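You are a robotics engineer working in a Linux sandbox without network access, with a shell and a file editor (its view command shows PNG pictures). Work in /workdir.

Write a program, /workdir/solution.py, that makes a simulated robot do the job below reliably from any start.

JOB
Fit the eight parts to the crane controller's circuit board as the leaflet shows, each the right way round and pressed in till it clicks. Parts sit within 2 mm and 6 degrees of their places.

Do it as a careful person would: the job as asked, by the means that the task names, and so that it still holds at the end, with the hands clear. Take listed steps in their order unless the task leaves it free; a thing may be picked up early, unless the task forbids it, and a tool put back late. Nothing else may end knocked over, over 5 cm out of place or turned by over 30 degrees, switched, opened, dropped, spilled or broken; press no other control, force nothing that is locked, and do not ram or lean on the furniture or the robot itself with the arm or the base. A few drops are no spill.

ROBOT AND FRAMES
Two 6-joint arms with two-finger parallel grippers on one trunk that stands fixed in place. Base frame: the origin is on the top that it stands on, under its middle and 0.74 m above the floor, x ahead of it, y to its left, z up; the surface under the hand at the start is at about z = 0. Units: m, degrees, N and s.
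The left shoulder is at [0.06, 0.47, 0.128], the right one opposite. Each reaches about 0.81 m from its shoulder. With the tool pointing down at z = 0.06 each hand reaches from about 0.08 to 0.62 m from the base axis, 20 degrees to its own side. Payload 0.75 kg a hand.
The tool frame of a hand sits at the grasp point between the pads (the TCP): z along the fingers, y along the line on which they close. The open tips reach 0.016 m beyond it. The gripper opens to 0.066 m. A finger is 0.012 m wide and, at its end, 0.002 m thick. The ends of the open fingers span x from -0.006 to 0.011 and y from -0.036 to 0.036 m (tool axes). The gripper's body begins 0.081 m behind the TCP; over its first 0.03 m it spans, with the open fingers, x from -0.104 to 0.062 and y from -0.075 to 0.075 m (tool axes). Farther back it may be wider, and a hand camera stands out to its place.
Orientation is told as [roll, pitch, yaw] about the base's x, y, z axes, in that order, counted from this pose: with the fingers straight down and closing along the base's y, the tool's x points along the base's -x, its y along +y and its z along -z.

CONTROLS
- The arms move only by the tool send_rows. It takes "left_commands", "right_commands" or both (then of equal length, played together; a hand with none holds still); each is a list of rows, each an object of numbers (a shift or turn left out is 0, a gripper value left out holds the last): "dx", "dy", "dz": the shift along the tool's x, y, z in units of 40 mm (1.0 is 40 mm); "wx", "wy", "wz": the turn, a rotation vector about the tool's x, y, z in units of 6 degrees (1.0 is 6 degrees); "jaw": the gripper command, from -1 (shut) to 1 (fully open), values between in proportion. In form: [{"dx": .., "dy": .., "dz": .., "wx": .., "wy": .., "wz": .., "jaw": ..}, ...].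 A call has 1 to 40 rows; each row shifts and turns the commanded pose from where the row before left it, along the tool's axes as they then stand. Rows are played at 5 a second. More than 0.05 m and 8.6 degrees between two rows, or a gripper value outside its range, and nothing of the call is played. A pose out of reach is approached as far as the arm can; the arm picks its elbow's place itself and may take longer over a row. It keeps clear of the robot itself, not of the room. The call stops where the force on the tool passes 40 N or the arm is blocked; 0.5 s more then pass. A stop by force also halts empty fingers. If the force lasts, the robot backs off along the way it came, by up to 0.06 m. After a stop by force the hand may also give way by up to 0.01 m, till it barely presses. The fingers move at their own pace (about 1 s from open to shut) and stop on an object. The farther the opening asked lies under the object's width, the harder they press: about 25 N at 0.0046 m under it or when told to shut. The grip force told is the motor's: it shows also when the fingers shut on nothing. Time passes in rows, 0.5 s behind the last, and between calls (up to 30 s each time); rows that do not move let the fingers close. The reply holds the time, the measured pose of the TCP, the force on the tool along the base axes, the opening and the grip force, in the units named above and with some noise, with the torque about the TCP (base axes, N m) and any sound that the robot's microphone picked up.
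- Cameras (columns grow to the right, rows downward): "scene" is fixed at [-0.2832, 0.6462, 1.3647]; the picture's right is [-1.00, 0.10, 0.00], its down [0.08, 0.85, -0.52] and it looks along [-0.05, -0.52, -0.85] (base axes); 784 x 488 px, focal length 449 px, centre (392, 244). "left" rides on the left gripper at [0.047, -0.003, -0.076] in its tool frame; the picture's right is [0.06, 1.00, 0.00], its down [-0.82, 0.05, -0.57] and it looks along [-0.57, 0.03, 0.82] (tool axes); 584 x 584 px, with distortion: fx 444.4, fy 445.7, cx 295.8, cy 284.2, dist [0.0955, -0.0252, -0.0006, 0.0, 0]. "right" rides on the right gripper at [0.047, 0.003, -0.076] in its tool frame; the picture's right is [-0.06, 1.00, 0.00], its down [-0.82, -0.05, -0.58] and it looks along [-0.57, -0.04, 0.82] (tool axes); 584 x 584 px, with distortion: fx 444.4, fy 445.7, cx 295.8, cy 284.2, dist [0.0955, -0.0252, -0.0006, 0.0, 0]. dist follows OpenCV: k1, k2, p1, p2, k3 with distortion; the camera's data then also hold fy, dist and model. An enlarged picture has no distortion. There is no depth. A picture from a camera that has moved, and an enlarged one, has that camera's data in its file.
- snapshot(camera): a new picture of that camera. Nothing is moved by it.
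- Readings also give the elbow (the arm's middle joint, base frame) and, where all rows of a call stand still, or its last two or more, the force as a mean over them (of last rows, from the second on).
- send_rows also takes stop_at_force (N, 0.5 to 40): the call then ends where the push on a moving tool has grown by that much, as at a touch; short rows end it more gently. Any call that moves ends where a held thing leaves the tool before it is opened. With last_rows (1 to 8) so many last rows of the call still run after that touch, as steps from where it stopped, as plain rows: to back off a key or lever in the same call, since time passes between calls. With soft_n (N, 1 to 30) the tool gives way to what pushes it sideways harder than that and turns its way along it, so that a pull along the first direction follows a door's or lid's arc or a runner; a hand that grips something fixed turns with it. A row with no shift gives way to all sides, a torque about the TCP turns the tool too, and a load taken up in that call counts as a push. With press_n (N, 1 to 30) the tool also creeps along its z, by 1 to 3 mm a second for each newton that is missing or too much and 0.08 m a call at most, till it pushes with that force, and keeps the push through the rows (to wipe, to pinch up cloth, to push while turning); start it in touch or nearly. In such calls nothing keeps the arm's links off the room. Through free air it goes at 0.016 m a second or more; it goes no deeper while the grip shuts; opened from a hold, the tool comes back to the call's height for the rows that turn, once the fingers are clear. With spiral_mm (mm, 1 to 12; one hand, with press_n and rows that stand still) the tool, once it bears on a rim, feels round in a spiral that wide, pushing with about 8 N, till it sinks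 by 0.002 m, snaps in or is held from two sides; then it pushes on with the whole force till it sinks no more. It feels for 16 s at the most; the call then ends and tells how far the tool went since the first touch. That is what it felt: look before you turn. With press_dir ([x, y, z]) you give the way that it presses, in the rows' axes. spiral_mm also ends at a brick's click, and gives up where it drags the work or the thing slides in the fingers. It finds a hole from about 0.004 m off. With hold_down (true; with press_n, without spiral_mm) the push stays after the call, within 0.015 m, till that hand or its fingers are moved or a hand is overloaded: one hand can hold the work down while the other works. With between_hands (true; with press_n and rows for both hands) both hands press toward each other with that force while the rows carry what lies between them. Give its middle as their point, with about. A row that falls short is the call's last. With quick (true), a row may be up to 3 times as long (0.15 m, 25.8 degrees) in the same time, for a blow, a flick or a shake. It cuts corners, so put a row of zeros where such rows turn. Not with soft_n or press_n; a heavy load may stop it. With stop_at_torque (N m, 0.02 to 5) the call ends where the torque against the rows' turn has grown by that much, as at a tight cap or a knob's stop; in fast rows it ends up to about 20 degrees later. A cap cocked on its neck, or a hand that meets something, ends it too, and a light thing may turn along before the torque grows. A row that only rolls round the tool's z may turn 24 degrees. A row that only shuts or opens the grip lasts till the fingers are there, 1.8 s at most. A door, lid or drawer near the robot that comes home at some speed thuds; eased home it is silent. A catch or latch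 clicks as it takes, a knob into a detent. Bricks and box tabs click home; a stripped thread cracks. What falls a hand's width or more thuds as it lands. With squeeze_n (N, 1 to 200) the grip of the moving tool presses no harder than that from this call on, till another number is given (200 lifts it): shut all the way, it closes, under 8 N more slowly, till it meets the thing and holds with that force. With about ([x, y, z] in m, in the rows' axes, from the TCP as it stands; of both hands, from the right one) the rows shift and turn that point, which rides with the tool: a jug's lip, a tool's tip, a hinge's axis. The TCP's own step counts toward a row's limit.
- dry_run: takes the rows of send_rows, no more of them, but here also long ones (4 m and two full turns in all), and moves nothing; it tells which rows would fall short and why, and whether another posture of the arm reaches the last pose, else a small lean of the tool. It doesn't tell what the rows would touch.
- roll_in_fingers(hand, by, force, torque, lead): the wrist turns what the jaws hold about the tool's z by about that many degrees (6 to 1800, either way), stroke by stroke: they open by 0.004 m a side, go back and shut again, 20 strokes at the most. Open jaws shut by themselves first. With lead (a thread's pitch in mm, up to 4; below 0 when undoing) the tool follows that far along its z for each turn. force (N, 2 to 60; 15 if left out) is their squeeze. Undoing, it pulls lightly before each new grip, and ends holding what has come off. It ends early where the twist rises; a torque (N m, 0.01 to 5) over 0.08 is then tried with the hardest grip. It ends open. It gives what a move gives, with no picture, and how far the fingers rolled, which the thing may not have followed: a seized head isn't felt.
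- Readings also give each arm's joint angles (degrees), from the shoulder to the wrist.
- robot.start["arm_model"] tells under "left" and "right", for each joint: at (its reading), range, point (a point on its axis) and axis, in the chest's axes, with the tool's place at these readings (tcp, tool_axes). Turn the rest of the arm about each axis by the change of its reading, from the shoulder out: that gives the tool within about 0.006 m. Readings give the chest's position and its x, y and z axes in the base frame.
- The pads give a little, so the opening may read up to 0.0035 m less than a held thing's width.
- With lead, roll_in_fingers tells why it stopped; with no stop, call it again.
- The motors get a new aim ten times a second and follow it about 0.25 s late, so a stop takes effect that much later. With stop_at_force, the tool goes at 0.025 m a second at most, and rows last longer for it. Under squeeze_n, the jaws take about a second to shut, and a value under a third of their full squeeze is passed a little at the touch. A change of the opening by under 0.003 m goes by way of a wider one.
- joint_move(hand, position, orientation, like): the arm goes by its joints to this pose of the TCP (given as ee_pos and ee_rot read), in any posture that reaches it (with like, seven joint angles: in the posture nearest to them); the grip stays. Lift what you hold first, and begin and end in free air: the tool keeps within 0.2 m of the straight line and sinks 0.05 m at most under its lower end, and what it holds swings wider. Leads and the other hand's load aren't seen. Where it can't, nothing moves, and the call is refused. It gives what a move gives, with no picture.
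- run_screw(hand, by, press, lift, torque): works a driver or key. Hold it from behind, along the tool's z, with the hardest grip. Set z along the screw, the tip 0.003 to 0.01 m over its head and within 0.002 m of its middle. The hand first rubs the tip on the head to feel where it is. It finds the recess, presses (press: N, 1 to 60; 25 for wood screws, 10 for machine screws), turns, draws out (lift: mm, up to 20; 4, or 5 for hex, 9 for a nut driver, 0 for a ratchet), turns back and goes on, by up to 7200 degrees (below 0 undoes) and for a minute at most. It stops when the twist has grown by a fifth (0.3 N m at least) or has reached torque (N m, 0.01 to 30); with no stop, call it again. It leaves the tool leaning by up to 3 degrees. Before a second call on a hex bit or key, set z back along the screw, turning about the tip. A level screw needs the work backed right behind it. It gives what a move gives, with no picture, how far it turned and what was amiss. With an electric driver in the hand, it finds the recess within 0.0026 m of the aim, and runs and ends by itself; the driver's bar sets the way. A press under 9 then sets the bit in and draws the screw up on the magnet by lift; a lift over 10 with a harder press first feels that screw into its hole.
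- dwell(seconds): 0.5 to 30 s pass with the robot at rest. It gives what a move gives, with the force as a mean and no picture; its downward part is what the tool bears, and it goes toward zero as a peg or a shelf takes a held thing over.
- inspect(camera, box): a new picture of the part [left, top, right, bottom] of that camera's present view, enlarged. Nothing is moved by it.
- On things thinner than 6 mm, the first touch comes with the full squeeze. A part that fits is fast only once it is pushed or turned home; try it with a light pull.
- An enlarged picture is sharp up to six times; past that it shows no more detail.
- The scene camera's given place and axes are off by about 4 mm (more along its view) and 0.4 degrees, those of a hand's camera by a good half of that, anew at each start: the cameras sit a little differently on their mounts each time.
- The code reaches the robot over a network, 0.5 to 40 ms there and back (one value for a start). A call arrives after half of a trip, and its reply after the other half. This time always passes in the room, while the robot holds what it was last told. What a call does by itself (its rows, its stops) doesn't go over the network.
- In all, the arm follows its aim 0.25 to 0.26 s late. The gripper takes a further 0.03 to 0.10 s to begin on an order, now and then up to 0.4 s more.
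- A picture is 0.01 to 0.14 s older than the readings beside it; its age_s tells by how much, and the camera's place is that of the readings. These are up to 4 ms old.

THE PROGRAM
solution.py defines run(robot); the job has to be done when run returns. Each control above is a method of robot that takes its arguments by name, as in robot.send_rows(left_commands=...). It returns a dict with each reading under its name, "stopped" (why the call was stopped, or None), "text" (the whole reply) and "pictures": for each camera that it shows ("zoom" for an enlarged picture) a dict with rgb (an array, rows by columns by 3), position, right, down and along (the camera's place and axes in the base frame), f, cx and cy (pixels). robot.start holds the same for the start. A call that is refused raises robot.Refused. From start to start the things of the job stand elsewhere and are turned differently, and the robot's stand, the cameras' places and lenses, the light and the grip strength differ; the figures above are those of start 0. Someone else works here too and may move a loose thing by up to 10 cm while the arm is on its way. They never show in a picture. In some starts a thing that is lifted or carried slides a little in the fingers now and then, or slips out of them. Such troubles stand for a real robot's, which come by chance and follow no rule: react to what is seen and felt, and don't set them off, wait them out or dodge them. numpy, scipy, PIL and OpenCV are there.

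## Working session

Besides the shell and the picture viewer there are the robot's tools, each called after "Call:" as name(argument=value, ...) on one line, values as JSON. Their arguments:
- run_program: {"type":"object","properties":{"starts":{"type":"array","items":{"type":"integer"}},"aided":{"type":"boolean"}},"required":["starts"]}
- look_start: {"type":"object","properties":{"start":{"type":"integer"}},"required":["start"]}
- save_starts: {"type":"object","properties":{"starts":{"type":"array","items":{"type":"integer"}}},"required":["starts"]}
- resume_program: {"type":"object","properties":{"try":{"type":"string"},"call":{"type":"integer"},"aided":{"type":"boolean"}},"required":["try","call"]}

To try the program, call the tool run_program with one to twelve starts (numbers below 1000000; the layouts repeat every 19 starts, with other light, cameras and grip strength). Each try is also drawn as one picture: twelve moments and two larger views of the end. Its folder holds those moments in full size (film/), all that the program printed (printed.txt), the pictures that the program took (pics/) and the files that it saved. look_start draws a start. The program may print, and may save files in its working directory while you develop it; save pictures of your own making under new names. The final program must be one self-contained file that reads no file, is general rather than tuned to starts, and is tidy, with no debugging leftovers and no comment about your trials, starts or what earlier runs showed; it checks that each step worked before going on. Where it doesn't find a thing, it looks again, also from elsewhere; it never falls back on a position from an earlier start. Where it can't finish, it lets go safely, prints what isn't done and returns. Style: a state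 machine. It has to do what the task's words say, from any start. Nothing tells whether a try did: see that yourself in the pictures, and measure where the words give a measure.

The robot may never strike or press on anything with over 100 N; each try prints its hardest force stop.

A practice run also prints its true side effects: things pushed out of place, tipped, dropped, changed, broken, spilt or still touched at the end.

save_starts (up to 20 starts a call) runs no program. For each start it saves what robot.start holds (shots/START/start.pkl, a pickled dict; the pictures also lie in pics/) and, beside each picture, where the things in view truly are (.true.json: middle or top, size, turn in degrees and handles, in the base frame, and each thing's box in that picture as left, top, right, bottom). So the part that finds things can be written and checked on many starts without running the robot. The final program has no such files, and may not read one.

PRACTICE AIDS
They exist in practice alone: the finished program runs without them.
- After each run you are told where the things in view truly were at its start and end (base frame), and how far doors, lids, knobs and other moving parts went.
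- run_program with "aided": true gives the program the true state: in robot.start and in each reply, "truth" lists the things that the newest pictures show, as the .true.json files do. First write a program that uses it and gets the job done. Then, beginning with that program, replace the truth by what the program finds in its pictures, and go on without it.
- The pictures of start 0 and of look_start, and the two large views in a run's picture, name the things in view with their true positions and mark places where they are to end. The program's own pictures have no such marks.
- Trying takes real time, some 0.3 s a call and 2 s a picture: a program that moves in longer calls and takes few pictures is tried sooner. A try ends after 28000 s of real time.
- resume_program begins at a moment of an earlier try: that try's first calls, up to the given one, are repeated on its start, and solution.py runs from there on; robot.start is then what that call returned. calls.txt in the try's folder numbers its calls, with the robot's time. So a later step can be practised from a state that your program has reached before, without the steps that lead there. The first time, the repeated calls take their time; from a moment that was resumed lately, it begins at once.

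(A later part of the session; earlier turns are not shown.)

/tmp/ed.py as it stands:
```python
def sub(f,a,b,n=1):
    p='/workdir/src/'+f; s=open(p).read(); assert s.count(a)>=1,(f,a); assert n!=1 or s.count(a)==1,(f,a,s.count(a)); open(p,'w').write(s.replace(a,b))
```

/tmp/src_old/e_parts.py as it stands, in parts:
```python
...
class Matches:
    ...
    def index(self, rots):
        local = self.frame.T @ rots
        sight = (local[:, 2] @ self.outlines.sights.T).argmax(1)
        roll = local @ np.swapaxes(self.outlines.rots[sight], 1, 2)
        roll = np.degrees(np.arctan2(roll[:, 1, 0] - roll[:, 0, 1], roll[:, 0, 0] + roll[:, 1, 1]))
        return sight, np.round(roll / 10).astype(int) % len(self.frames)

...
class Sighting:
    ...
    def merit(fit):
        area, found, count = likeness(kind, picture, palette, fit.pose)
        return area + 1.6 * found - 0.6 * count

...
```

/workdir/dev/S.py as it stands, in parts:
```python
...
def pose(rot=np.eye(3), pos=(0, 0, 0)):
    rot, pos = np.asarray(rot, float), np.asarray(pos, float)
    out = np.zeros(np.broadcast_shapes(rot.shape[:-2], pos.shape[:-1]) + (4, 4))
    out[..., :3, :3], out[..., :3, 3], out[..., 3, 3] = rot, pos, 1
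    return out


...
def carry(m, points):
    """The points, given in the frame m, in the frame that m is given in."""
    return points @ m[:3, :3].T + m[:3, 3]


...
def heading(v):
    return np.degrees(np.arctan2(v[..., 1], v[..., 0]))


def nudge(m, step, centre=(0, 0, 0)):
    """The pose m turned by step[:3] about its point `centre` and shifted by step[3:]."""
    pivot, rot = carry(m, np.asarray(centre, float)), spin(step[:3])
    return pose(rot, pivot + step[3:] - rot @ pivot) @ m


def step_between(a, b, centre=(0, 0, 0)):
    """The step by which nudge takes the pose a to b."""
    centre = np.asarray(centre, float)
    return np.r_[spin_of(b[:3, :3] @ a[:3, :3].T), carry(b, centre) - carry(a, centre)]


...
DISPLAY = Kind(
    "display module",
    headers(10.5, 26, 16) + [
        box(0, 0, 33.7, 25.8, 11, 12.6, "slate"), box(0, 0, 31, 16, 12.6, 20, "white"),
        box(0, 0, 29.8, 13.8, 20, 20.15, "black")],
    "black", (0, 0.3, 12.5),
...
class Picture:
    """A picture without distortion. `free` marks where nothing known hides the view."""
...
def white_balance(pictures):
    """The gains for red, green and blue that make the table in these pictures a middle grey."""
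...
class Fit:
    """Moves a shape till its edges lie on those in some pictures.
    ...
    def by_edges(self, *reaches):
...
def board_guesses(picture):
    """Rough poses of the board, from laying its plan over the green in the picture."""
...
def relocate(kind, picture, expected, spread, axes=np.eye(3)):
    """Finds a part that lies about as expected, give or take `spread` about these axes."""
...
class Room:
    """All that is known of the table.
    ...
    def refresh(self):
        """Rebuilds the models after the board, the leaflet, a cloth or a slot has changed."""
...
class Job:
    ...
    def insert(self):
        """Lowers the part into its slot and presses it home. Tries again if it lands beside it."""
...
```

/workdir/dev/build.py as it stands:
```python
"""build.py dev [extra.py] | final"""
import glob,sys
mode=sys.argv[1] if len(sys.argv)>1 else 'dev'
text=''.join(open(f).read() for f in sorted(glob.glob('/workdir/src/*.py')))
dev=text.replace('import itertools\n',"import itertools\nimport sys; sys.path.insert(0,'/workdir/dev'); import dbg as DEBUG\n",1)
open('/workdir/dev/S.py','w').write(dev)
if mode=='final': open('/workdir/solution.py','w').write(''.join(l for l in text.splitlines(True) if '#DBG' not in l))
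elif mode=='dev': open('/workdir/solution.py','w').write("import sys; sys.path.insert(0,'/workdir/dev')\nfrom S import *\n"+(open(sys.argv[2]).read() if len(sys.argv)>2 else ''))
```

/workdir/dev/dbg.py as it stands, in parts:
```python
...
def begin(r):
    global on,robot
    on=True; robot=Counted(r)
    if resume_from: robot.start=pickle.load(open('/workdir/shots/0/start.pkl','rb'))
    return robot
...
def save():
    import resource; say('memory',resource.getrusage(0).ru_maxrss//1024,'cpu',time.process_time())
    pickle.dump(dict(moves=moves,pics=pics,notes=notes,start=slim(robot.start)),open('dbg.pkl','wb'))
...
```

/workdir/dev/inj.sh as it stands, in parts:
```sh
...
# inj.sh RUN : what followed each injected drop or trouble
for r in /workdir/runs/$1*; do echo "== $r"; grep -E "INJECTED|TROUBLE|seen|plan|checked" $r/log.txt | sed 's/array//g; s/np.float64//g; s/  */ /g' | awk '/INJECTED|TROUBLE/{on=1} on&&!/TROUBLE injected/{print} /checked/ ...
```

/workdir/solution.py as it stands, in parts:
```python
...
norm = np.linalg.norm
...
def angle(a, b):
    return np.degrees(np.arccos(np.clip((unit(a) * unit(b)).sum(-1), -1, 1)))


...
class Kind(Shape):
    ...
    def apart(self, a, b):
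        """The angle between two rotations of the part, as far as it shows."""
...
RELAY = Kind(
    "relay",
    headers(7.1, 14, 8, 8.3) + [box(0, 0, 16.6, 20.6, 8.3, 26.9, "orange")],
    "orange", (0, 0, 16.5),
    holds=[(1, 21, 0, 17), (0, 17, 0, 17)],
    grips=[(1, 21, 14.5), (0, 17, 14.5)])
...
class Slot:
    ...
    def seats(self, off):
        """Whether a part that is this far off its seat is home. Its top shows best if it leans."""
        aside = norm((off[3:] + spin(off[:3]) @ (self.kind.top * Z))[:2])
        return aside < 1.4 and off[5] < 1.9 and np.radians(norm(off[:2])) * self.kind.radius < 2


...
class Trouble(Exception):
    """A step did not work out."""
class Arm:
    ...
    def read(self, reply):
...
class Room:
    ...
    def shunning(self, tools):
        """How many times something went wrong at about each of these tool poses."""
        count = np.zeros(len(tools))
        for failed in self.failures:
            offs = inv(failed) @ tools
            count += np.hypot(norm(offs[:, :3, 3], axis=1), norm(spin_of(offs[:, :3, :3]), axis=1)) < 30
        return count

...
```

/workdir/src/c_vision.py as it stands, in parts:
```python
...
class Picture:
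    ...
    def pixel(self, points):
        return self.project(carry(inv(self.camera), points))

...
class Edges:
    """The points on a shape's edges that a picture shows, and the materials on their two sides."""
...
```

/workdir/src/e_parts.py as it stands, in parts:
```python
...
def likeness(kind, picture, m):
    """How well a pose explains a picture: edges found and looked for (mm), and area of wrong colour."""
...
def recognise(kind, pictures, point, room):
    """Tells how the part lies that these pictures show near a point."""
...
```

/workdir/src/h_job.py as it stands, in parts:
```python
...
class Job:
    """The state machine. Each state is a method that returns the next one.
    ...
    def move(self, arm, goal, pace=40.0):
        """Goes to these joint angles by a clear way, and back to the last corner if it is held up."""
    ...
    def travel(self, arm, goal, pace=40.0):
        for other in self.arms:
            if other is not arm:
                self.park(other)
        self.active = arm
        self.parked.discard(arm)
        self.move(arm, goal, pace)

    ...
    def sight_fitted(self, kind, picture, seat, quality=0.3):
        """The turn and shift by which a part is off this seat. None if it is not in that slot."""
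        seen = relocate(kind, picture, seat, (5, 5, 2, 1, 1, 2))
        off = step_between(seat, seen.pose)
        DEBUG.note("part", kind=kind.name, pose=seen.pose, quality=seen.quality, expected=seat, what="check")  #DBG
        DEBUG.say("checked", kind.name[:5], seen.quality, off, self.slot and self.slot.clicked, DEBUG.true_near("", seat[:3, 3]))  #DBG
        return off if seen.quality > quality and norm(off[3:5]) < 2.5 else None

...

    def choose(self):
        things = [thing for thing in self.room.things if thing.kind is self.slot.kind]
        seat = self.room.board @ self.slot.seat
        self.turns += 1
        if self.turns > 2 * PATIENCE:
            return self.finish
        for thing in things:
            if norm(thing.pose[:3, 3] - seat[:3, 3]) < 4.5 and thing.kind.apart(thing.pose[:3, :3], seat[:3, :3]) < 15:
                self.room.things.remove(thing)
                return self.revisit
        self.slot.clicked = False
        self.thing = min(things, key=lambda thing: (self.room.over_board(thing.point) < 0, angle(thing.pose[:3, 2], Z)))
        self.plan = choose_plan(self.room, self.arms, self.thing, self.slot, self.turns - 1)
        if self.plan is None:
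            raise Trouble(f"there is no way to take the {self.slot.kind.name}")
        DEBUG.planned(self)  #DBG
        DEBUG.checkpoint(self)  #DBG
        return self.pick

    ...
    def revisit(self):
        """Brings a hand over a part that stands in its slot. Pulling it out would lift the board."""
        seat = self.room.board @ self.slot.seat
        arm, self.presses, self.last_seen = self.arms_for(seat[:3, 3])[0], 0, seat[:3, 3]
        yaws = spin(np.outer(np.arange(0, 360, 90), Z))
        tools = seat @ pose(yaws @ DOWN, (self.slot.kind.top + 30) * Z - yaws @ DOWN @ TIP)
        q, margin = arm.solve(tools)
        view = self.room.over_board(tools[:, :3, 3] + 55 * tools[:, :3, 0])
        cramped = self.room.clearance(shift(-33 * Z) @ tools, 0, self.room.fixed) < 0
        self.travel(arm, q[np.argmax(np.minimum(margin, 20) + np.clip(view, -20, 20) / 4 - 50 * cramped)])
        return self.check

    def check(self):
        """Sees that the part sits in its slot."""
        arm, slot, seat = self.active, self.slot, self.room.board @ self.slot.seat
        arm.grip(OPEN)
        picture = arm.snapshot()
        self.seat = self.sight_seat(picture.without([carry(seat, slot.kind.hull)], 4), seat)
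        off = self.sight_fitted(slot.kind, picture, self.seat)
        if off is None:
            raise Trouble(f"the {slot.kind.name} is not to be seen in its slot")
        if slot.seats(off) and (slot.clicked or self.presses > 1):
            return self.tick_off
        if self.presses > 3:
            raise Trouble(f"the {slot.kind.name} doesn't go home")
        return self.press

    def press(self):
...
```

```bash
cd /workdir; md5sum solution.py; cat runs/031_start55/printed.txt; cut -d' ' -f4- runs/031_start55/calls.txt | sort | uniq -c; grep -n -E "snapshot|inspect" runs/031_start55/calls.txt | awk '{printf "%s:%s:%s ", $1,$2,substr($4,1,1)}' | sed 's/[0-9]*:\([0-9]*\):/\1@/g' | fold -w 200; echo; ls runs/031_start55/pics/*.png | xargs -n1 basename | tr '\n' ' ' | sed 's/.png//g'; echo; cat runs/031_start55/pics/$(ls runs/031_start55/pics | grep json | sed -n 60p) | head -c 700; echo; grep -h "checked proce" runs/02[2-8]*/log.txt | sed 's/array//g; s/np.float64//g; s/  */ /g' | cut -c1-200 | head -30
```

```text
8a424d8f92ec8b8d341b527c28fd7eb7  solution.py
Setback: the display module is not to be seen in its slot
All eight parts are fitted.
     56 inspect
    332 send_rows
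     42 snapshot
3@5.0:s 5@8.2:s 7@12.3:s 9@16.2:s 11@21.0:s 13@24.0:s 15@27.0:s 18@34.3:s 20@38.5:s 22@41.4:s 24@46.0:s 26@49.2:s 28@52.0:s 30@56.3:s 32@58.3:s 34@59.9:s 36@62.1:s 39@67.4:s 41@69.6:s 43@71.4:s 45@73.
8:s 47@78.7:i 49@82.1:i 51@91.5:i 53@94.6:i 55@103.4:i 57@106.3:i 59@109.7:i 61@114.2:i 63@117.2:i 66@130.1:i 68@133.1:i 70@137.5:i 72@140.5:i 74@146.3:i 76@149.8:i 78@156.1:i 80@163.0:i 82@165.9:i 84
@175.2:i 110@208.9:i 118@220.8:i 120@223.7:i 122@229.8:i 129@237.3:i 132@240.9:s 142@253.0:s 157@268.5:s 159@271.1:i 164@277.0:i 167@281.4:s 180@293.5:s 183@297.6:s 185@300.6:s 187@303.0:s 189@305.2:i
 191@308.0:i 193@314.7:i 195@324.7:i 198@335.4:s 200@338.8:i 206@345.7:i 214@359.9:i 216@364.0:i 219@376.0:i 227@385.6:i 230@391.0:s 244@404.9:s 247@413.2:i 255@422.3:i 263@435.3:i 265@438.3:i 267@444
.2:i 271@448.5:i 278@460.3:i 280@463.4:i 282@469.2:i 287@474.9:i 291@480.9:s 309@499.7:s 312@510.6:i 317@515.9:i 320@523.0:s 338@542.5:s 340@544.7:i 350@557.1:i 355@564.3:s 373@583.7:s 375@586.1:i 379
@590.7:i 382@597.3:s 396@611.9:s 398@616.4:i 404@622.7:i 407@628.0:s 425@648.9:s 427@654.9:i 429@660.3:i 
000_left 000_right 000_scene 003_right 006_right 008_right 011_right 013_right 016_right 018_right 022_left 025_left 027_left 030_left 032_left 035_left 037_left 040_left 042_left 044_left 048_right 050_right 053_right 055_right 058_zoom 060_zoom 063_zoom 065_zoom 068_zoom 070_zoom 073_zoom 075_zoom 078_zoom 082_zoom 084_zoom 087_zoom 089_zoom 092_zoom 094_zoom 097_zoom 099_zoom 102_zoom 105_zoom 134_zoom 143_zoom 145_zoom 148_zoom 155_zoom 158_left 169_left 185_left 188_zoom 193_zoom 196_left 210_left 213_left 216_left 218_left 220_zoom 222_zoom 224_zoom 227_zoom 230_left 232_zoom 239_zoom 248_zoom 250_zoom 253_zoom 262_zoom 265_right 280_right 283_zoom 292_zoom 300_zoom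 302_zoom 305_zoom 309_zoom 316_zoom 318_zoom 321_zoom 326_zoom 330_left 349_left 352_zoom 357_zoom 361_right 379_right 381_zoom 392_zoom 397_right 416_right 418_zoom 422_zoom 425_right 440_right 442_zoom 448_zoom 451_right 470_right 472_zoom 474_zoom 
{"position": [0.2566, 0.1161, 0.1805], "right": [0.8112, 0.5848, -0.0027], "down": [0.4555, -0.629, 0.63], "along": [0.3667, -0.5122, -0.7765], "f": 1010.8, "cx": 292.6, "cy": 388.6, "age_s": 0.037}
[369 578s] checked proce 0.73 [ 0.08 0.97 -0.02 -0.21 -0.31 0.16] None ('proces', ([262., 20., 33.]), -90.0, 0)
[371 581s] checked proce 0.73 [ 0.09 0.81 -0.01 -0.2 -0.32 0.27] None ('proces', ([262., 20., 33.]), -90.0, 0)
[397 624s] checked proce 0.73 [ 0.1 0.76 -0.01 -0.19 -0.27 0.25] None ('proces', ([262., 21., 33.]), -90.0, 0)
[130 280s] checked proce 0.75 [-0.3 -0.03 0.13 0.09 0.49 0.06] True ('proces', ([162., 20., 33.]), -90.0, 0)
[406 662s] checked proce 0.71 [-0.27 0.91 0.08 -0.23 -0.06 0.41] None ('proces', ([162., 20., 33.]), -90.0, 0)
[112 235s] checked proce 0.78 [-0.59 0.3 -0.42 -0.02 0.34 -0.16] True ('proces', ([161., 21., 33.]), -90.0, 0)
[487 707s] checked proce 0.78 [-0.03 1. -0.17 -0.13 0.18 -0.29] None ('proces', ([162., 20., 33.]), -90.0, 0)
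[111 227s] checked proce 0.73 [-0.47 0.14 -0.1 -0. 0.03 -0.08] True ('proces', ([212., 20., 33.]), -90.0, 0)
[366 568s] checked proce 0.77 [-0.12 1. -0.01 -0.22 0.07 0.13] None ('proces', ([211., 20., 33.]), -90.0, 0)
[144 260s] checked proce 0.76 [-0.38 -0.07 0.19 0.09 0.43 -0.04] True ('proces', ([263., 20., 33.]), -90.0, 0)
[379 594s] checked proce 0.75 [-0.1 1.11 0.14 -0.2 0.08 -0.09] None ('proces', ([261., 20., 33.]), -90.0, 0)
[127 246s] checked proce 0.82 [-0.16 -0.1 0.09 0.01 -0.33 -0.31] True ('proces', ([262., 19., 33.]), -90.0, 0)
[384 614s] checked proce 0.80 [-0.3 1.15 0.04 -0.19 -0.34 -0.18] None ('proces', ([261., 19., 33.]), -90.0, 0)
[185 323s] checked proce 0.77 [ 0.55 -0.91 0.22 0.14 -0.41 0.57] True ('proces', ([212., -30., 33.]), -90.0, 1)
[484 727s] checked proce 0.75 [-0.15 0.7 0.26 -0.2 -0.4 0.71] None ('proces', ([211., -31., 33.]), -90.0, 0)
[120 246s] checked proce 0.77 [-0.22 0.16 -0.36 -0.02 0.1 -0.04] True ('proces', ([262., 21., 33.]), -90.0, 0)
[453 699s] checked proce 0.79 [-0.14 1.16 -0.19 -0.18 0.12 -0.22] None ('proces', ([261., 20., 33.]), -90.0, 0)
[145 284s] checked proce 0.77 [-0.26 -0.26 0.29 0.08 0.44 0.23] True ('proces', ([162., 20., 33.]), -90.0, 0)
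[604 949s] checked proce 0.78 [-0.25 0.76 0.26 -0.16 -0.04 0.09] None ('proces', ([162., 20., 33.]), -90.0, 0)
[198 329s] checked proce 0.78 [-0.33 -0.26 0.2 0.06 0.54 0.31] True ('proces', ([262., -29., 33.]), -90.0, 0)
[640 950s] checked proce 0.78 [-0.47 1.2 0.14 -0.25 -0.05 0.19] None ('proces', ([262., -30., 33.]), -90.0, 0)
[135 261s] checked proce 0.79 [-0.42 -0.37 0.1 0.14 -0.49 -0.08] True ('proces', ([162., -31., 33.]), -90.0, 0)
[656 1014s] checked proce 0.77 [-0.3 1.15 0.04 -0.23 -0.37 0.17] None ('proces', ([162., -31., 33.]), -90.0, 0)
[109 183s] checked proce 0.72 [-1.05 0.33 0.05 -0.06 -0.22 0.38] True ('proces', ([262., 20., 33.]), -90.0, 0)
[163 297s] checked proce 0.79 [-0.07 0.02 -0.43 -0.04 0.68 0.57] True ('proces', ([162., 21., 33.]), -90.0, 0)
[473 743s] checked proce 0.73 [-0.27 1. -0.14 -0.28 -0.13 0.72] None ('proces', ([161., 20., 33.]), -90.0, 0)
[229 398s] checked proce 0.77 [-0.42 -0.19 -0.06 0.07 0.55 0.35] True ('proces', ([162., -29., 33.]), -90.0, 0)
[711 1099s] checked proce 0.73 [-0.18 1.19 0.02 -0.23 0.1 -0.13] None ('proces', ([161., -30., 33.]), -90.0, 0)
[793 1219s] checked proce 0.76 [-0.2 0.93 -0. -0.17 0.06 -0.07] None ('proces', ([161., -30., 33.]), -90.0, 0)
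[154 275s] checked proce 0.74 [-0.52 -0.21 -0.01 0.13 0.38 -0.22] True ('proces', ([162., 21., 33.]), -90.0, 0)
```

```bash
cd /workdir; python - <<'E'
from PIL import Image, ImageDraw
def sheet(run,names,out,s=440):
    im=Image.new('RGB',(s*4,s*((len(names)+3)//4)))
    for k,n in enumerate(names):
        p=Image.open(f'runs/{run}/pics/{n}.png').convert('RGB').resize((s,s)); ImageDraw.Draw(p).text((5,5),n,fill='red'); im.paste(p,(k%4*s,k//4*s))
    im.save(out)
sheet('031_start55',['188_zoom','193_zoom','196_left','210_left','220_zoom','222_zoom','227_zoom','230_left'],'/tmp/s55.png')
E
ls runs/031_start53/pics/*.png | xargs -n1 basename | tr '\n' ' ' | sed 's/.png//g'
```

```text
000_left 000_right 000_scene 004_right 006_right 009_right 011_right 014_right 016_right 019_right 023_left 025_left 028_left 030_left 033_left 035_left 038_left 040_left 042_left 046_right 049_right 051_right 053_right 056_zoom 058_zoom 061_zoom 063_zoom 066_zoom 069_zoom 071_zoom 074_zoom 076_zoom 079_zoom 081_zoom 084_zoom 086_zoom 090_zoom 092_zoom 095_zoom 097_zoom 101_zoom 105_zoom 114_zoom 117_zoom 119_zoom 124_zoom 128_left 147_left 151_zoom 158_zoom 163_right 178_right 180_zoom 185_zoom 189_right 208_right 212_zoom 224_zoom 234_zoom 236_zoom 240_zoom 245_zoom 248_right 260_right 264_right 277_right 279_zoom 284_zoom 287_right 303_right 305_zoom 312_zoom 316_right 330_right 332_zoom 341_zoom 349_zoom 351_zoom 354_zoom 360_zoom 363_right 379_right 381_zoom 388_zoom 391_right 407_right 409_zoom 
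```

View /tmp/s55.png

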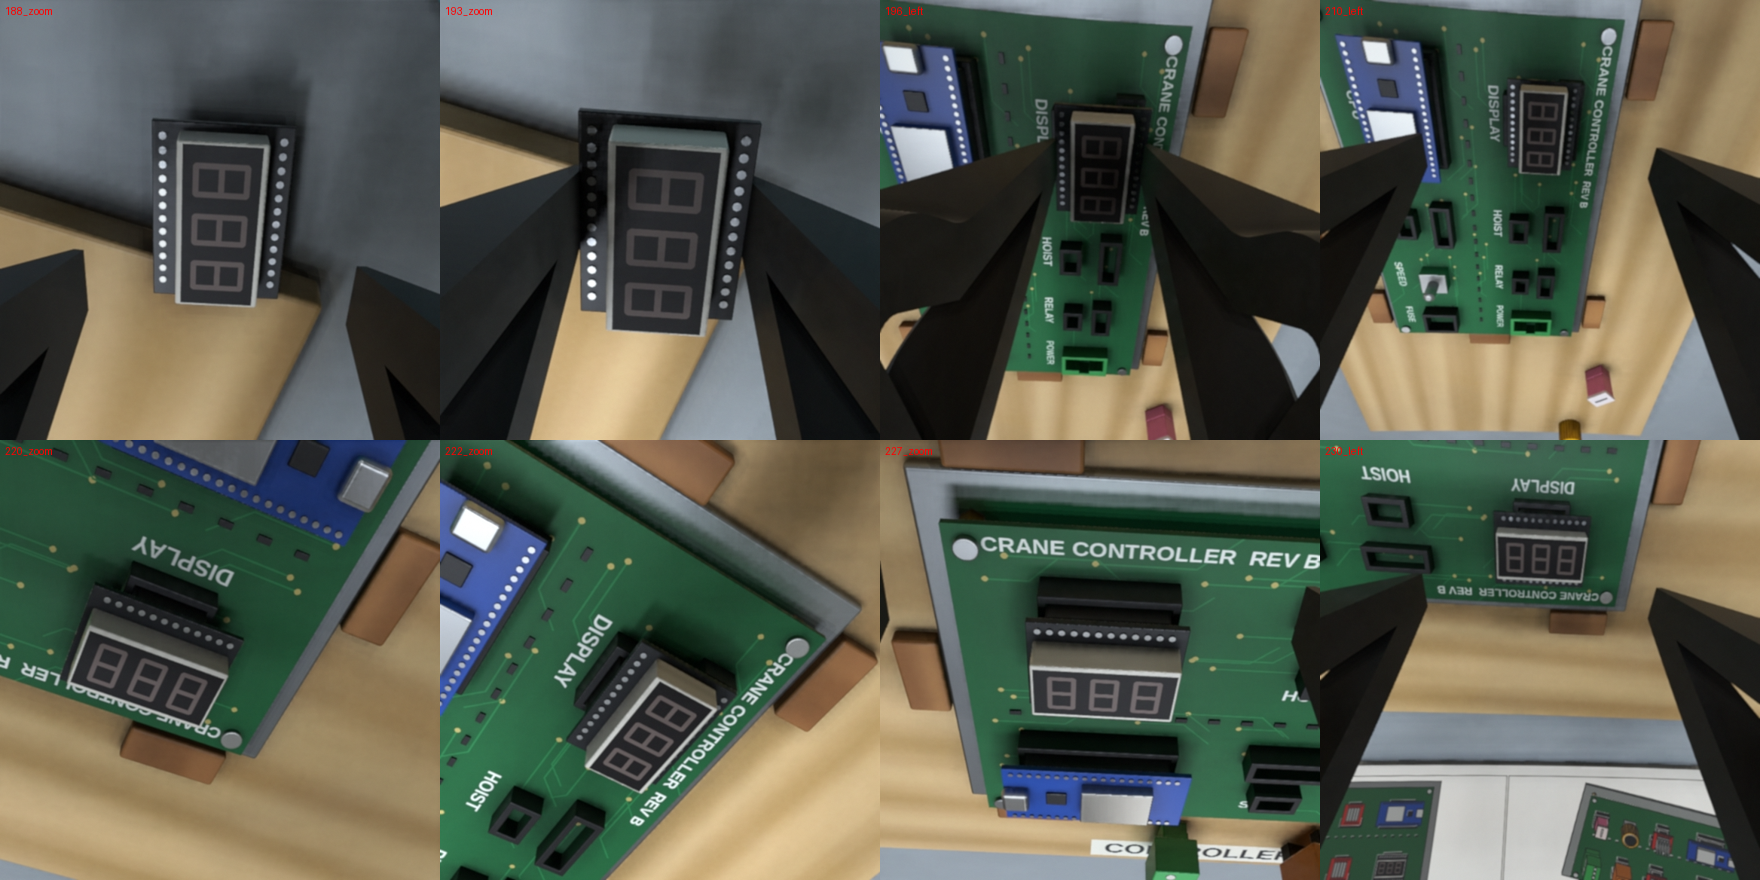

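```bash
cd /workdir; python dev/build.py lib; cat runs/031_start55/pics/210_left.json; echo; cat > dev/t8.py <<'E'
import sys,json,glob
sys.path.insert(0,'/workdir/dev')
from S import *
from PIL import Image
np.set_printoptions(precision=2,suppress=True,linewidth=200)
def load(run,n,gains=1.0):
    d=json.load(open(f'/workdir/runs/{run}/pics/{n}.json')); d['rgb']=np.array(Image.open(f'/workdir/runs/{run}/pics/{n}.png').convert('RGB'))
    cam=pose(Rotation.from_matrix(np.array([d['right'],d['down'],d['along']]).T).as_matrix(),np.array(d['position'])*1000)
    return Picture(d,cam,gains)
def board_in(p,room):
    best=None
    for g in board_guesses(p):
        f=Fit(room.board_shape,[p],g).by_edges(9,6,4,2,1,0.6)
        if best is None or f.support>best.support: best=f
    return best
if __name__=='__main__':
    run='031_start55'
    gains=white_balance([load(run,f'{n:03d}_left') for n in (22,25,27,30,32,35)]); print(gains)
    room=Room(); room.slots[0].filled=True; room.refresh()
    for n in ('210_left','230_left'):
        p=load(run,n,gains); f=board_in(p,room); print(n,f.quality,f.count,f.pose[:3,3],heading(f.pose[:3,0]))
        seat=f.pose@room.slots[1].seat
        rng=np.random.default_rng(0)
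        for k in range(10):
            s=nudge(seat,rng.normal(size=6)*0.25*(k>0))
            seen=relocate(DISPLAY,p,s,(5,5,2,1,1,2)); print('  ',round(seen.quality,2),round(seen.merit),step_between(s,seen.pose))
E
timeout 300 python dev/t8.py; md5sum solution.py; grep -h "checked displ" runs/0[12]*/log.txt | grep -v None | awk '{print $5}' | sort -n | tr '\n' ' '
```

```text
{"position": [0.3134, 0.0698, 0.1643], "right": [0.9953, 0.0965, -0.0035], "down": [0.0814, -0.8191, 0.5679], "along": [0.052, -0.5655, -0.8231], "f": 444.4, "cx": 295.8, "cy": 284.2, "fy": 445.7, "dist": [0.0955, -0.0252, -0.0006, 0.0, 0], "model": "radial", "age_s": 0.017}
[1.06 0.99 0.91]
210_left 0.40042880153257465 1644 [291.08 -32.35  27.49] -87.62412226857488
   0.6 412 [ 1.38 -8.18 -0.26  2.73  1.    0.45]
   0.59 407 [ 0.97 -8.49 -0.11  3.07  1.12  0.43]
   0.6 411 [ 1.81 -8.13  0.09  2.92  1.1   0.52]
   0.6 412 [ 1.21 -8.46 -0.22  2.41  1.13  0.33]
   0.59 408 [ 1.1  -8.2  -0.1   2.96  1.1   0.41]
   0.59 410 [ 1.57 -8.15 -0.22  2.6   0.93  0.42]
   0.59 410 [ 1.45 -8.19 -0.43  2.37  1.28  0.09]
   0.6 413 [ 1.11 -8.38 -0.36  2.8   0.69  0.07]
   0.6 409 [ 0.91 -8.49 -0.38  3.03  1.    0.33]
   0.6 414 [ 1.54 -8.27 -0.34  2.56  1.23  0.6 ]
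230_left 0.4104497237165726 513 [291.75 -34.48  27.5 ] -87.60000812908144
   0.63 435 [ 0.05  0.37 -0.15  0.13  0.4  -0.84]
   0.62 430 [-0.25  0.22  0.03  0.35  0.52 -0.64]
   0.61 432 [ 0.24  0.46  0.04  0.26  0.43 -0.62]
   0.63 435 [ 0.06  0.05 -0.08 -0.16  0.61 -1.03]
   0.62 432 [-0.46  0.37 -0.06  0.3   0.43 -0.74]
   0.62 435 [ 0.3   0.43 -0.11 -0.01  0.35 -0.91]
   0.62 432 [ 0.11  0.38 -0.38 -0.26  0.68 -1.14]
   0.62 431 [-0.3   0.22 -0.23  0.16  0.01 -1.22]
   0.62 430 [-0.25  0.08 -0.21  0.37  0.39 -0.84]
   0.63 436 [ 0.46  0.25 -0.23 -0.03  0.71 -0.7 ]
8a424d8f92ec8b8d341b527c28fd7eb7  solution.py
0.62 0.62 0.63 0.63 0.64 0.65 0.65 0.65 0.65 0.66 0.66 0.66 0.67 0.67 0.67 0.68 0.68 0.69 0.70 0.70 0.70 0.70 0.70 0.70 0.70 0.70 0.70 0.71 0.71 0.72 0.73 0.76 0.79 0.79 0.79 0.80 0.81 
```

```bash
cd /workdir; cat > dev/t9.py <<'E'
from t8 import *
run='031_start55'
gains=white_balance([load(run,f'{n:03d}_left') for n in (22,25,27,30,32,35)])
room=Room(); room.slots[0].filled=True; room.refresh()
p=load(run,'210_left',gains); f=board_in(p,room); seat=f.pose@room.slots[1].seat
ims=[]
for sp in ((5,5,2,1,1,2),(2,2,2,1,1,2),(1,1,2,1,1,2),(.3,.3,2,1,1,2)):
    seen=relocate(DISPLAY,p,seat,sp); print(sp,round(seen.quality,2),round(seen.merit),step_between(seat,seen.pose),likeness(DISPLAY,p,seen.pose))
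    c=p.pixel(carry(seat,DISPLAY.centre)).astype(int); S=6
    im=cv2.resize((np.clip(p.image/255,0,1)**0.55*255).astype(np.uint8)[c[1]-75:c[1]+75,c[0]-70:c[0]+70],None,fx=S,fy=S,interpolation=cv2.INTER_CUBIC)
    for uv in Edges(DISPLAY,p,seen.pose).uv: cv2.circle(im,tuple(((uv-c+[70,75]+0.5)*S).astype(int).tolist()),2,(255,0,0),-1)
    ims.append(im)
Image.fromarray(np.hstack([ims[0],ims[-1]])).save('/tmp/o.png')
room.board=f.pose; room.refresh()
P=[load(run,n,gains) for n in ('220_zoom','222_zoom','224_zoom','227_zoom')]
for k in (2,3,4):
    s=recognise(DISPLAY,P[:k][-3:],carry(seat,DISPLAY.centre),room); print(k,round(s.merit),round(s.lead,1),round(s.quality,2),step_between(seat,s.pose))
E
cd dev; timeout 400 python t9.py
```

```text
(5, 5, 2, 1, 1, 2) 0.6 412 [ 1.38 -8.18 -0.26  2.73  1.    0.45] [260.94 437.    30.96 100.    70.04 936.39]
(2, 2, 2, 1, 1, 2) 0.63 363 [ 0.51  0.24 -0.14  0.01  0.6   0.19] [193.48 306.    31.47  64.    59.29 921.52]
(1, 1, 2, 1, 1, 2) 0.63 365 [ 0.37  0.09 -0.12  0.05  0.52  0.08] [194.53 307.    31.63  64.    56.41 921.52]
(0.3, 0.3, 2, 1, 1, 2) 0.63 366 [ 0.08  0.   -0.11  0.09  0.37 -0.09] [194.35 308.    31.83  64.    53.08 922.87]
2 489 2.2 0.71 [-0.25  0.5  -0.23  1.54  1.32 -1.35]
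3 436 2.7 0.66 [-0.65 -0.07 -0.24  1.82 -0.1  -0.36]
4 81 32.1 0.31 [  1.38 -25.57  -0.25   7.48  -0.27   2.26]
```

View /tmp/o.png

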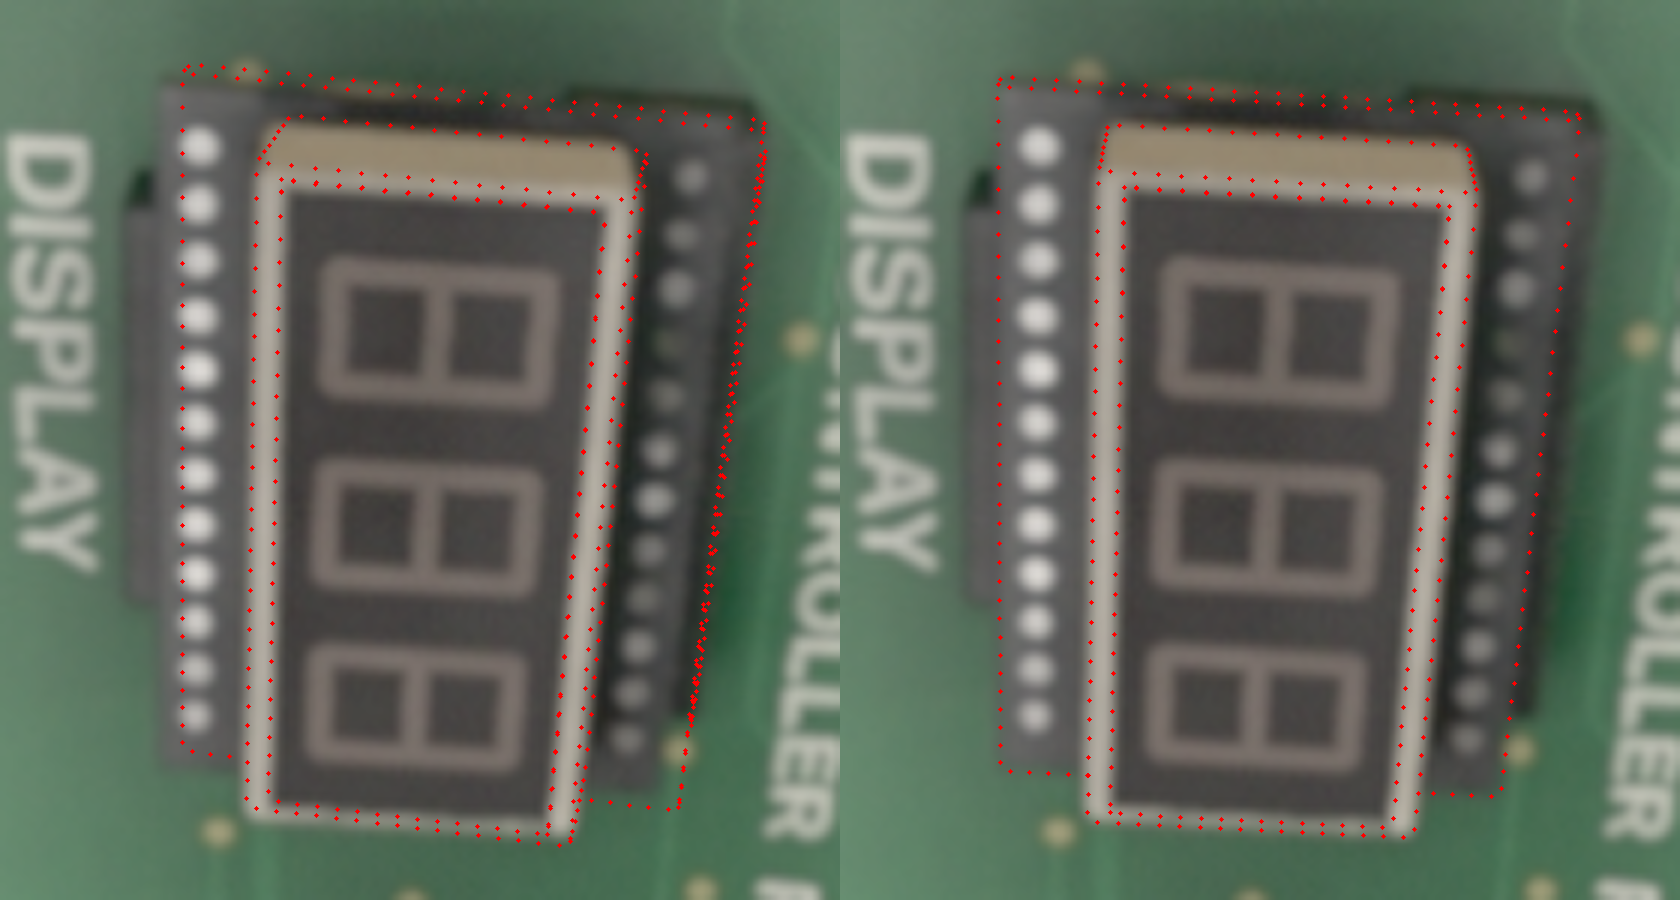

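```bash
cd /workdir; cp -r src /tmp/src_029; python - <<'E'
exec(open('/tmp/ed.py').read())
sub('h_job.py','''        seen = relocate(kind, picture, seat, (5, 5, 2, 1, 1, 2))
''','''        seen = max((relocate(kind, picture, seat, (tilt, tilt, 2, 1, 1, 2)) for tilt in (1, 5)),
                   key=lambda sighting: sighting.quality)
''')
sub('h_job.py','''    def choose(self):
        things =''','''    def choose(self):
        """Plans the next move. The sockets are keyed, so a part that has sunk into its own stays there."""
        things =''')
sub('h_job.py','''            if norm(thing.pose[:3, 3] - seat[:3, 3]) < 4.5 and thing.kind.apart(thing.pose[:3, :3], seat[:3, :3]) < 15:
''','''            off = norm(thing.pose[:3, 3] - seat[:3, 3])
            if off < 4.5 and angle(thing.pose[:3, 2], Z) < 15 or off < 15 and self.slot.clicked:
''')
sub('h_job.py','''        self.travel(arm, q[np.argmax(np.minimum(margin, 20) + np.clip(view, -20, 20) / 4 - 50 * cramped)])
''','''        merit = np.minimum(margin, 20) + np.clip(view, -20, 20) / 4 - 50 * cramped - 12 * self.room.shunning(tools)
        self.travel(arm, q[merit.argmax()])
''')
sub('h_job.py','''        if off is None:
            raise Trouble(f"the {slot.kind.name} is not to be seen in its slot")
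        if slot.seats(off) and (slot.clicked or self.presses > 1):
            return self.tick_off
        if self.presses > 3:
            raise Trouble(f"the {slot.kind.name} doesn't go home")
        return self.press
''','''        if off is not None and slot.seats(off) and (slot.clicked or self.presses > 1):
            return self.tick_off
        if off is None or self.presses > 3:
            self.venture = arm.tool
            raise Trouble(f"the {slot.kind.name} is not seen to sit in its slot")
        return self.press
''')
E
cat > dev/x_alarm.py <<'E'

_count, _sight = {}, Job.sight_fitted
def sight_fitted(self, kind, picture, seat, quality=0.3):
    off = _sight(self, kind, picture, seat, quality)
    if self.slot is not None:
        k = self.room.slots.index(self.slot)
        _count[k] = _count.get(k, 0) + 1
        if _count[k] <= 1 + (k % 3 == 1):
            DEBUG.say('INJECTED false alarm', kind.name)
            return None
    elif self.reviews == 1 and kind in (DISPLAY, RELAY):
        DEBUG.say('INJECTED review alarm', kind.name)
        return None
    return off
Job.sight_fitted = sight_fitted


_run = run
def run(robot):
    try:
        _run(DEBUG.begin(robot))
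    finally:
        DEBUG.save()
E
python dev/build.py dev dev/x_alarm.py; for r in runs/031_*; do ls $r/pics/*.png | head -n -3 | sed 's/png$/*/' | grep -v start55 | xargs -r -I{} sh -c 'rm -f {}'; done; cat solution.py | head
```

```text
import sys; sys.path.insert(0,'/workdir/dev')
from S import *

_count, _sight = {}, Job.sight_fitted
def sight_fitted(self, kind, picture, seat, quality=0.3):
    off = _sight(self, kind, picture, seat, quality)
    if self.slot is not None:
        k = self.room.slots.index(self.slot)
        _count[k] = _count.get(k, 0) + 1
        if _count[k] <= 1 + (k % 3 == 1):
```

Call:
run_program(starts=[55,7,16], aided=true)

```text
start 55: the program ran to its end; ended at 1089 s after 628 calls; force stops 0; side effects: none; picture: runs/032_start55/film.png
truly, at the start (base frame, m): processor module middle [0.435, 0.054, 0.014], turned -107.0 degrees; display module middle [0.397, 0.227, 0.011], turned -75.0 degrees; motor driver middle [0.132, 0.162, 0.012], turned -171.0 degrees; motor driver middle [0.303, 0.188, 0.026], turned -131.0 degrees; relay middle [0.2, -0.065, 0.027], turned 68.0 degrees; terminal plug middle [0.2, -0.01, 0.025], turned -94.0 degrees; cartridge fuse middle [0.369, -0.181, 0.025], turned 130.0 degrees; speed knob middle [0.356, -0.268, 0.021], turned 132.0 degrees; controller circuit board middle [0.288, -0.035, 0.028], turned -90.0 degrees; circuit kit board middle [0.3, -0.035, 0.009], turned -90.0 degrees; teal club t-shirt middle [0.401, 0.381, 0.038], its own corners (two of the hem, then the upper outer ends) [[0.319, 0.394, 0.002], [0.411, 0.408, 0.002], [0.42, 0.281, 0.001], [0.345, 0.457, 0.002]], the middle of its top edge [0.491, 0.322, 0.001], 16% lying open; circuit leaflet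 middle [0.58, 0.007, 0.133], turned -89.0 degrees; teal club t-shirt middle [0.404, -0.507, 0.035], its own corners (two of the hem, then the upper outer ends) [[0.43, -0.55, 0.001], [0.393, -0.51, 0.001], [0.429, -0.397, 0.001], [0.438, -0.477, 0.001]], the middle of its top edge [0.423, -0.483, 0.066], 16% lying open
truly, at the end (base frame, m): processor module middle [0.261, 0.02, 0.033], turned -90.0 degrees; display module middle [0.315, 0.02, 0.035], turned -90.0 degrees; motor driver middle [0.261, -0.036, 0.037], turned -90.0 degrees; motor driver middle [0.315, -0.036, 0.037], turned -90.0 degrees; relay middle [0.315, -0.074, 0.039], turned -90.0 degrees; terminal plug middle [0.315, -0.107, 0.036], turned -90.0 degrees; cartridge fuse middle [0.261, -0.108, 0.036], turned -89.0 degrees; speed knob middle [0.261, -0.074, 0.04], turned -15.0 degrees; teal club t-shirt middle [0.401, 0.381, 0.038], its own corners (two of the hem, then the upper outer ends) [[0.319, 0.394, 0.002], [0.411, 0.408, 0.002], [0.42, 0.281, 0.001], [0.345, 0.457, 0.002]], the middle of its top edge [0.491, 0.322, 0.001], 16% lying open; teal club t-shirt middle [0.404, -0.507, 0.035], its own corners (two of the hem, then the upper outer ends) [[0.43, -0.55, 0.001], [0.393, -0.51, 0.001], [0.429, -0.397, 0.001], [0.438, -0.477, 0.001]], the middle of its top edge [0.423, -0.483, 0.066], 16% lying open; folded club t-shirt middle [0.09, -0.713, 0.031], turned -89.0 degrees; controller circuit board middle [0.287, -0.036, 0.028], turned -90.0 degrees
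Setback: the processor module is not seen to sit in its slot
Setback: the display module is not seen to sit in its slot
Setback: the display module is not seen to sit in its slot
Setback: the motor driver is not seen to sit in its slot
Setback: the motor driver is not seen to sit in its slot
Setback: the relay is not seen to sit in its slot
Setback: the relay is not seen to sit in its slot
Setback: the terminal plug is not seen to sit in its slot
Setback: the cartridge fuse is not seen to sit in its slot
Setback: the speed knob is not seen to sit in its slot
Setback: the speed knob is not seen to sit in its slot
All eight parts are fitted.

start 7: the program ran to its end; ended at 1162 s after 638 calls; force stops 0; side effects: none; picture: runs/032_start7/film.png
truly, at the start (base frame, m): processor module middle [0.143, 0.05, 0.022], turned -21.0 degrees; display module middle [0.192, 0.227, 0.01], turned -37.0 degrees; motor driver middle [0.353, 0.198, 0.011], turned -154.0 degrees; motor driver middle [0.359, 0.017, 0.011], turned 146.0 degrees; terminal plug middle [0.086, -0.085, 0.025], turned 60.0 degrees; cartridge fuse middle [0.15, -0.212, 0.025], turned 95.0 degrees; controller circuit board middle [0.188, -0.085, 0.028], turned -90.0 degrees; circuit kit board middle [0.2, -0.085, 0.009], turned -90.0 degrees; circuit leaflet middle [0.478, -0.111, 0.133], turned -90.0 degrees; teal club t-shirt middle [0.304, -0.556, 0.035], its own corners (two of the hem, then the upper outer ends) [[0.331, -0.6, 0.001], [0.293, -0.56, 0.001], [0.329, -0.446, 0.001], [0.338, -0.527, 0.001]], the middle of its top edge [0.323, -0.533, 0.066], 16% lying open; teal club t-shirt middle [0.301, 0.331, 0.038], its own corners (two of the hem, then the upper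 outer ends) [[0.219, 0.344, 0.002], [0.311, 0.358, 0.002], [0.32, 0.231, 0.001], [0.245, 0.407, 0.002]], the middle of its top edge [0.391, 0.272, 0.001], 16% lying open
truly, at the end (base frame, m): processor module middle [0.162, -0.03, 0.033], turned -90.0 degrees; display module middle [0.216, -0.029, 0.035], turned -90.0 degrees; motor driver middle [0.162, -0.085, 0.037], turned -90.0 degrees; motor driver middle [0.216, -0.085, 0.037], turned -90.0 degrees; relay middle [0.216, -0.123, 0.039], turned -90.0 degrees; terminal plug middle [0.216, -0.156, 0.036], turned -90.0 degrees; cartridge fuse middle [0.162, -0.157, 0.036], turned 90.0 degrees; speed knob middle [0.162, -0.123, 0.04], turned -30.0 degrees; teal club t-shirt middle [0.301, 0.331, 0.038], its own corners (two of the hem, then the upper outer ends) [[0.219, 0.344, 0.002], [0.311, 0.358, 0.002], [0.32, 0.231, 0.001], [0.245, 0.407, 0.002]], the middle of its top edge [0.391, 0.272, 0.001], 16% lying open; teal club t-shirt middle [0.304, -0.556, 0.035], its own corners (two of the hem, then the upper outer ends) [[0.331, -0.6, 0.001], [0.293, -0.56, 0.001], [0.329, -0.446, 0.001], [0.338, -0.527, 0.001]], the middle of its top edge [0.323, -0.533, 0.066], 16% lying open; controller circuit board middle [0.188, -0.085, 0.028], turned -90.0 degrees; circuit kit board middle [0.2, -0.085, 0.009], turned -90.0 degrees; circuit leaflet middle [0.478, -0.111, 0.133], turned -90.0 degrees
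truly, parts that move: brown carton back bottom flap turns from 90 (shut) to 0 (open) degrees: 0 at the start, 0 to 0 on the way, 0 at the end
Setback: the processor module is not seen to sit in its slot
Setback: the display module is not seen to sit in its slot
Setback: the display module is not seen to sit in its slot
Setback: the motor driver is not seen to sit in its slot
Setback: the motor driver is not seen to sit in its slot
Setback: the relay is not seen to sit in its slot
Setback: the relay is not seen to sit in its slot
Setback: the terminal plug is not seen to sit in its slot
Setback: the cartridge fuse is not seen to sit in its slot
Setback: the speed knob is not seen to sit in its slot
Setback: the speed knob is not seen to sit in its slot
All eight parts are fitted.

start 16: the program ran to its end; ended at 1010 s after 557 calls; force stops 0; side effects: none; picture: runs/032_start16/film.png
truly, at the start (base frame, m): processor module middle [0.178, 0.25, 0.008], turned -148.0 degrees; display module middle [0.355, -0.019, 0.024], turned -38.0 degrees; motor driver middle [0.266, 0.259, 0.011], turned 42.0 degrees; motor driver middle [0.148, 0.092, 0.026], turned -152.0 degrees; relay middle [0.253, -0.219, 0.027], turned -103.0 degrees; terminal plug middle [0.133, -0.25, 0.025], turned 18.0 degrees; cartridge fuse middle [0.132, -0.008, 0.025], turned 37.0 degrees; speed knob middle [0.336, -0.163, 0.021], turned 133.0 degrees; controller circuit board middle [0.238, -0.035, 0.028], turned -90.0 degrees; circuit kit board middle [0.25, -0.035, 0.009], turned -90.0 degrees; circuit leaflet middle [0.513, 0.001, 0.133], turned -90.0 degrees; teal club t-shirt middle [0.351, 0.381, 0.038], its own corners (two of the hem, then the upper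 outer ends) [[0.269, 0.394, 0.002], [0.361, 0.408, 0.002], [0.37, 0.281, 0.001], [0.295, 0.457, 0.002]], the middle of its top edge [0.441, 0.322, 0.001], 16% lying open; teal club t-shirt middle [0.354, -0.506, 0.035], its own corners (two of the hem, then the upper outer ends) [[0.381, -0.55, 0.001], [0.343, -0.51, 0.001], [0.379, -0.396, 0.001], [0.388, -0.477, 0.001]], the middle of its top edge [0.373, -0.483, 0.066], 16% lying open
truly, at the end (base frame, m): processor module middle [0.211, 0.02, 0.033], turned -90.0 degrees; display module middle [0.265, 0.019, 0.035], turned -90.0 degrees; motor driver middle [0.212, -0.035, 0.037], turned -90.0 degrees; motor driver middle [0.266, -0.035, 0.037], turned -90.0 degrees; relay middle [0.266, -0.074, 0.039], turned -90.0 degrees; terminal plug middle [0.266, -0.107, 0.036], turned -90.0 degrees; cartridge fuse middle [0.212, -0.107, 0.036], turned -90.0 degrees; speed knob middle [0.212, -0.073, 0.04], turned 164.0 degrees; teal club t-shirt middle [0.351, 0.381, 0.038], its own corners (two of the hem, then the upper outer ends) [[0.269, 0.394, 0.002], [0.361, 0.408, 0.002], [0.37, 0.281, 0.001], [0.295, 0.457, 0.002]], the middle of its top edge [0.441, 0.322, 0.001], 16% lying open; teal club t-shirt middle [0.354, -0.506, 0.035], its own corners (two of the hem, then the upper outer ends) [[0.381, -0.55, 0.001], [0.343, -0.51, 0.001], [0.379, -0.396, 0.001], [0.388, -0.477, 0.001]], the middle of its top edge [0.373, -0.483, 0.066], 16% lying open; folded club t-shirt middle [0.04, -0.713, 0.031], turned -89.0 degrees; folded club t-shirt middle [0.049, -0.708, 0.01], turned -91.0 degrees; controller circuit board middle [0.238, -0.035, 0.028], turned -90.0 degrees; circuit kit board middle [0.25, -0.035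, 0.009], turned -90.0 degrees
Setback: the processor module is not seen to sit in its slot
Setback: the display module is not seen to sit in its slot
Setback: the display module is not seen to sit in its slot
Setback: the motor driver is not seen to sit in its slot
Setback: the motor driver is not seen to sit in its slot
Setback: the relay is not where it was
Setback: the relay is not seen to sit in its slot
Setback: the relay is not seen to sit in its slot
Setback: the terminal plug is not seen to sit in its slot
Setback: the cartridge fuse is not seen to sit in its slot
Setback: the speed knob is not seen to sit in its slot
Setback: the speed knob is not seen to sit in its slot
All eight parts are fitted.
```

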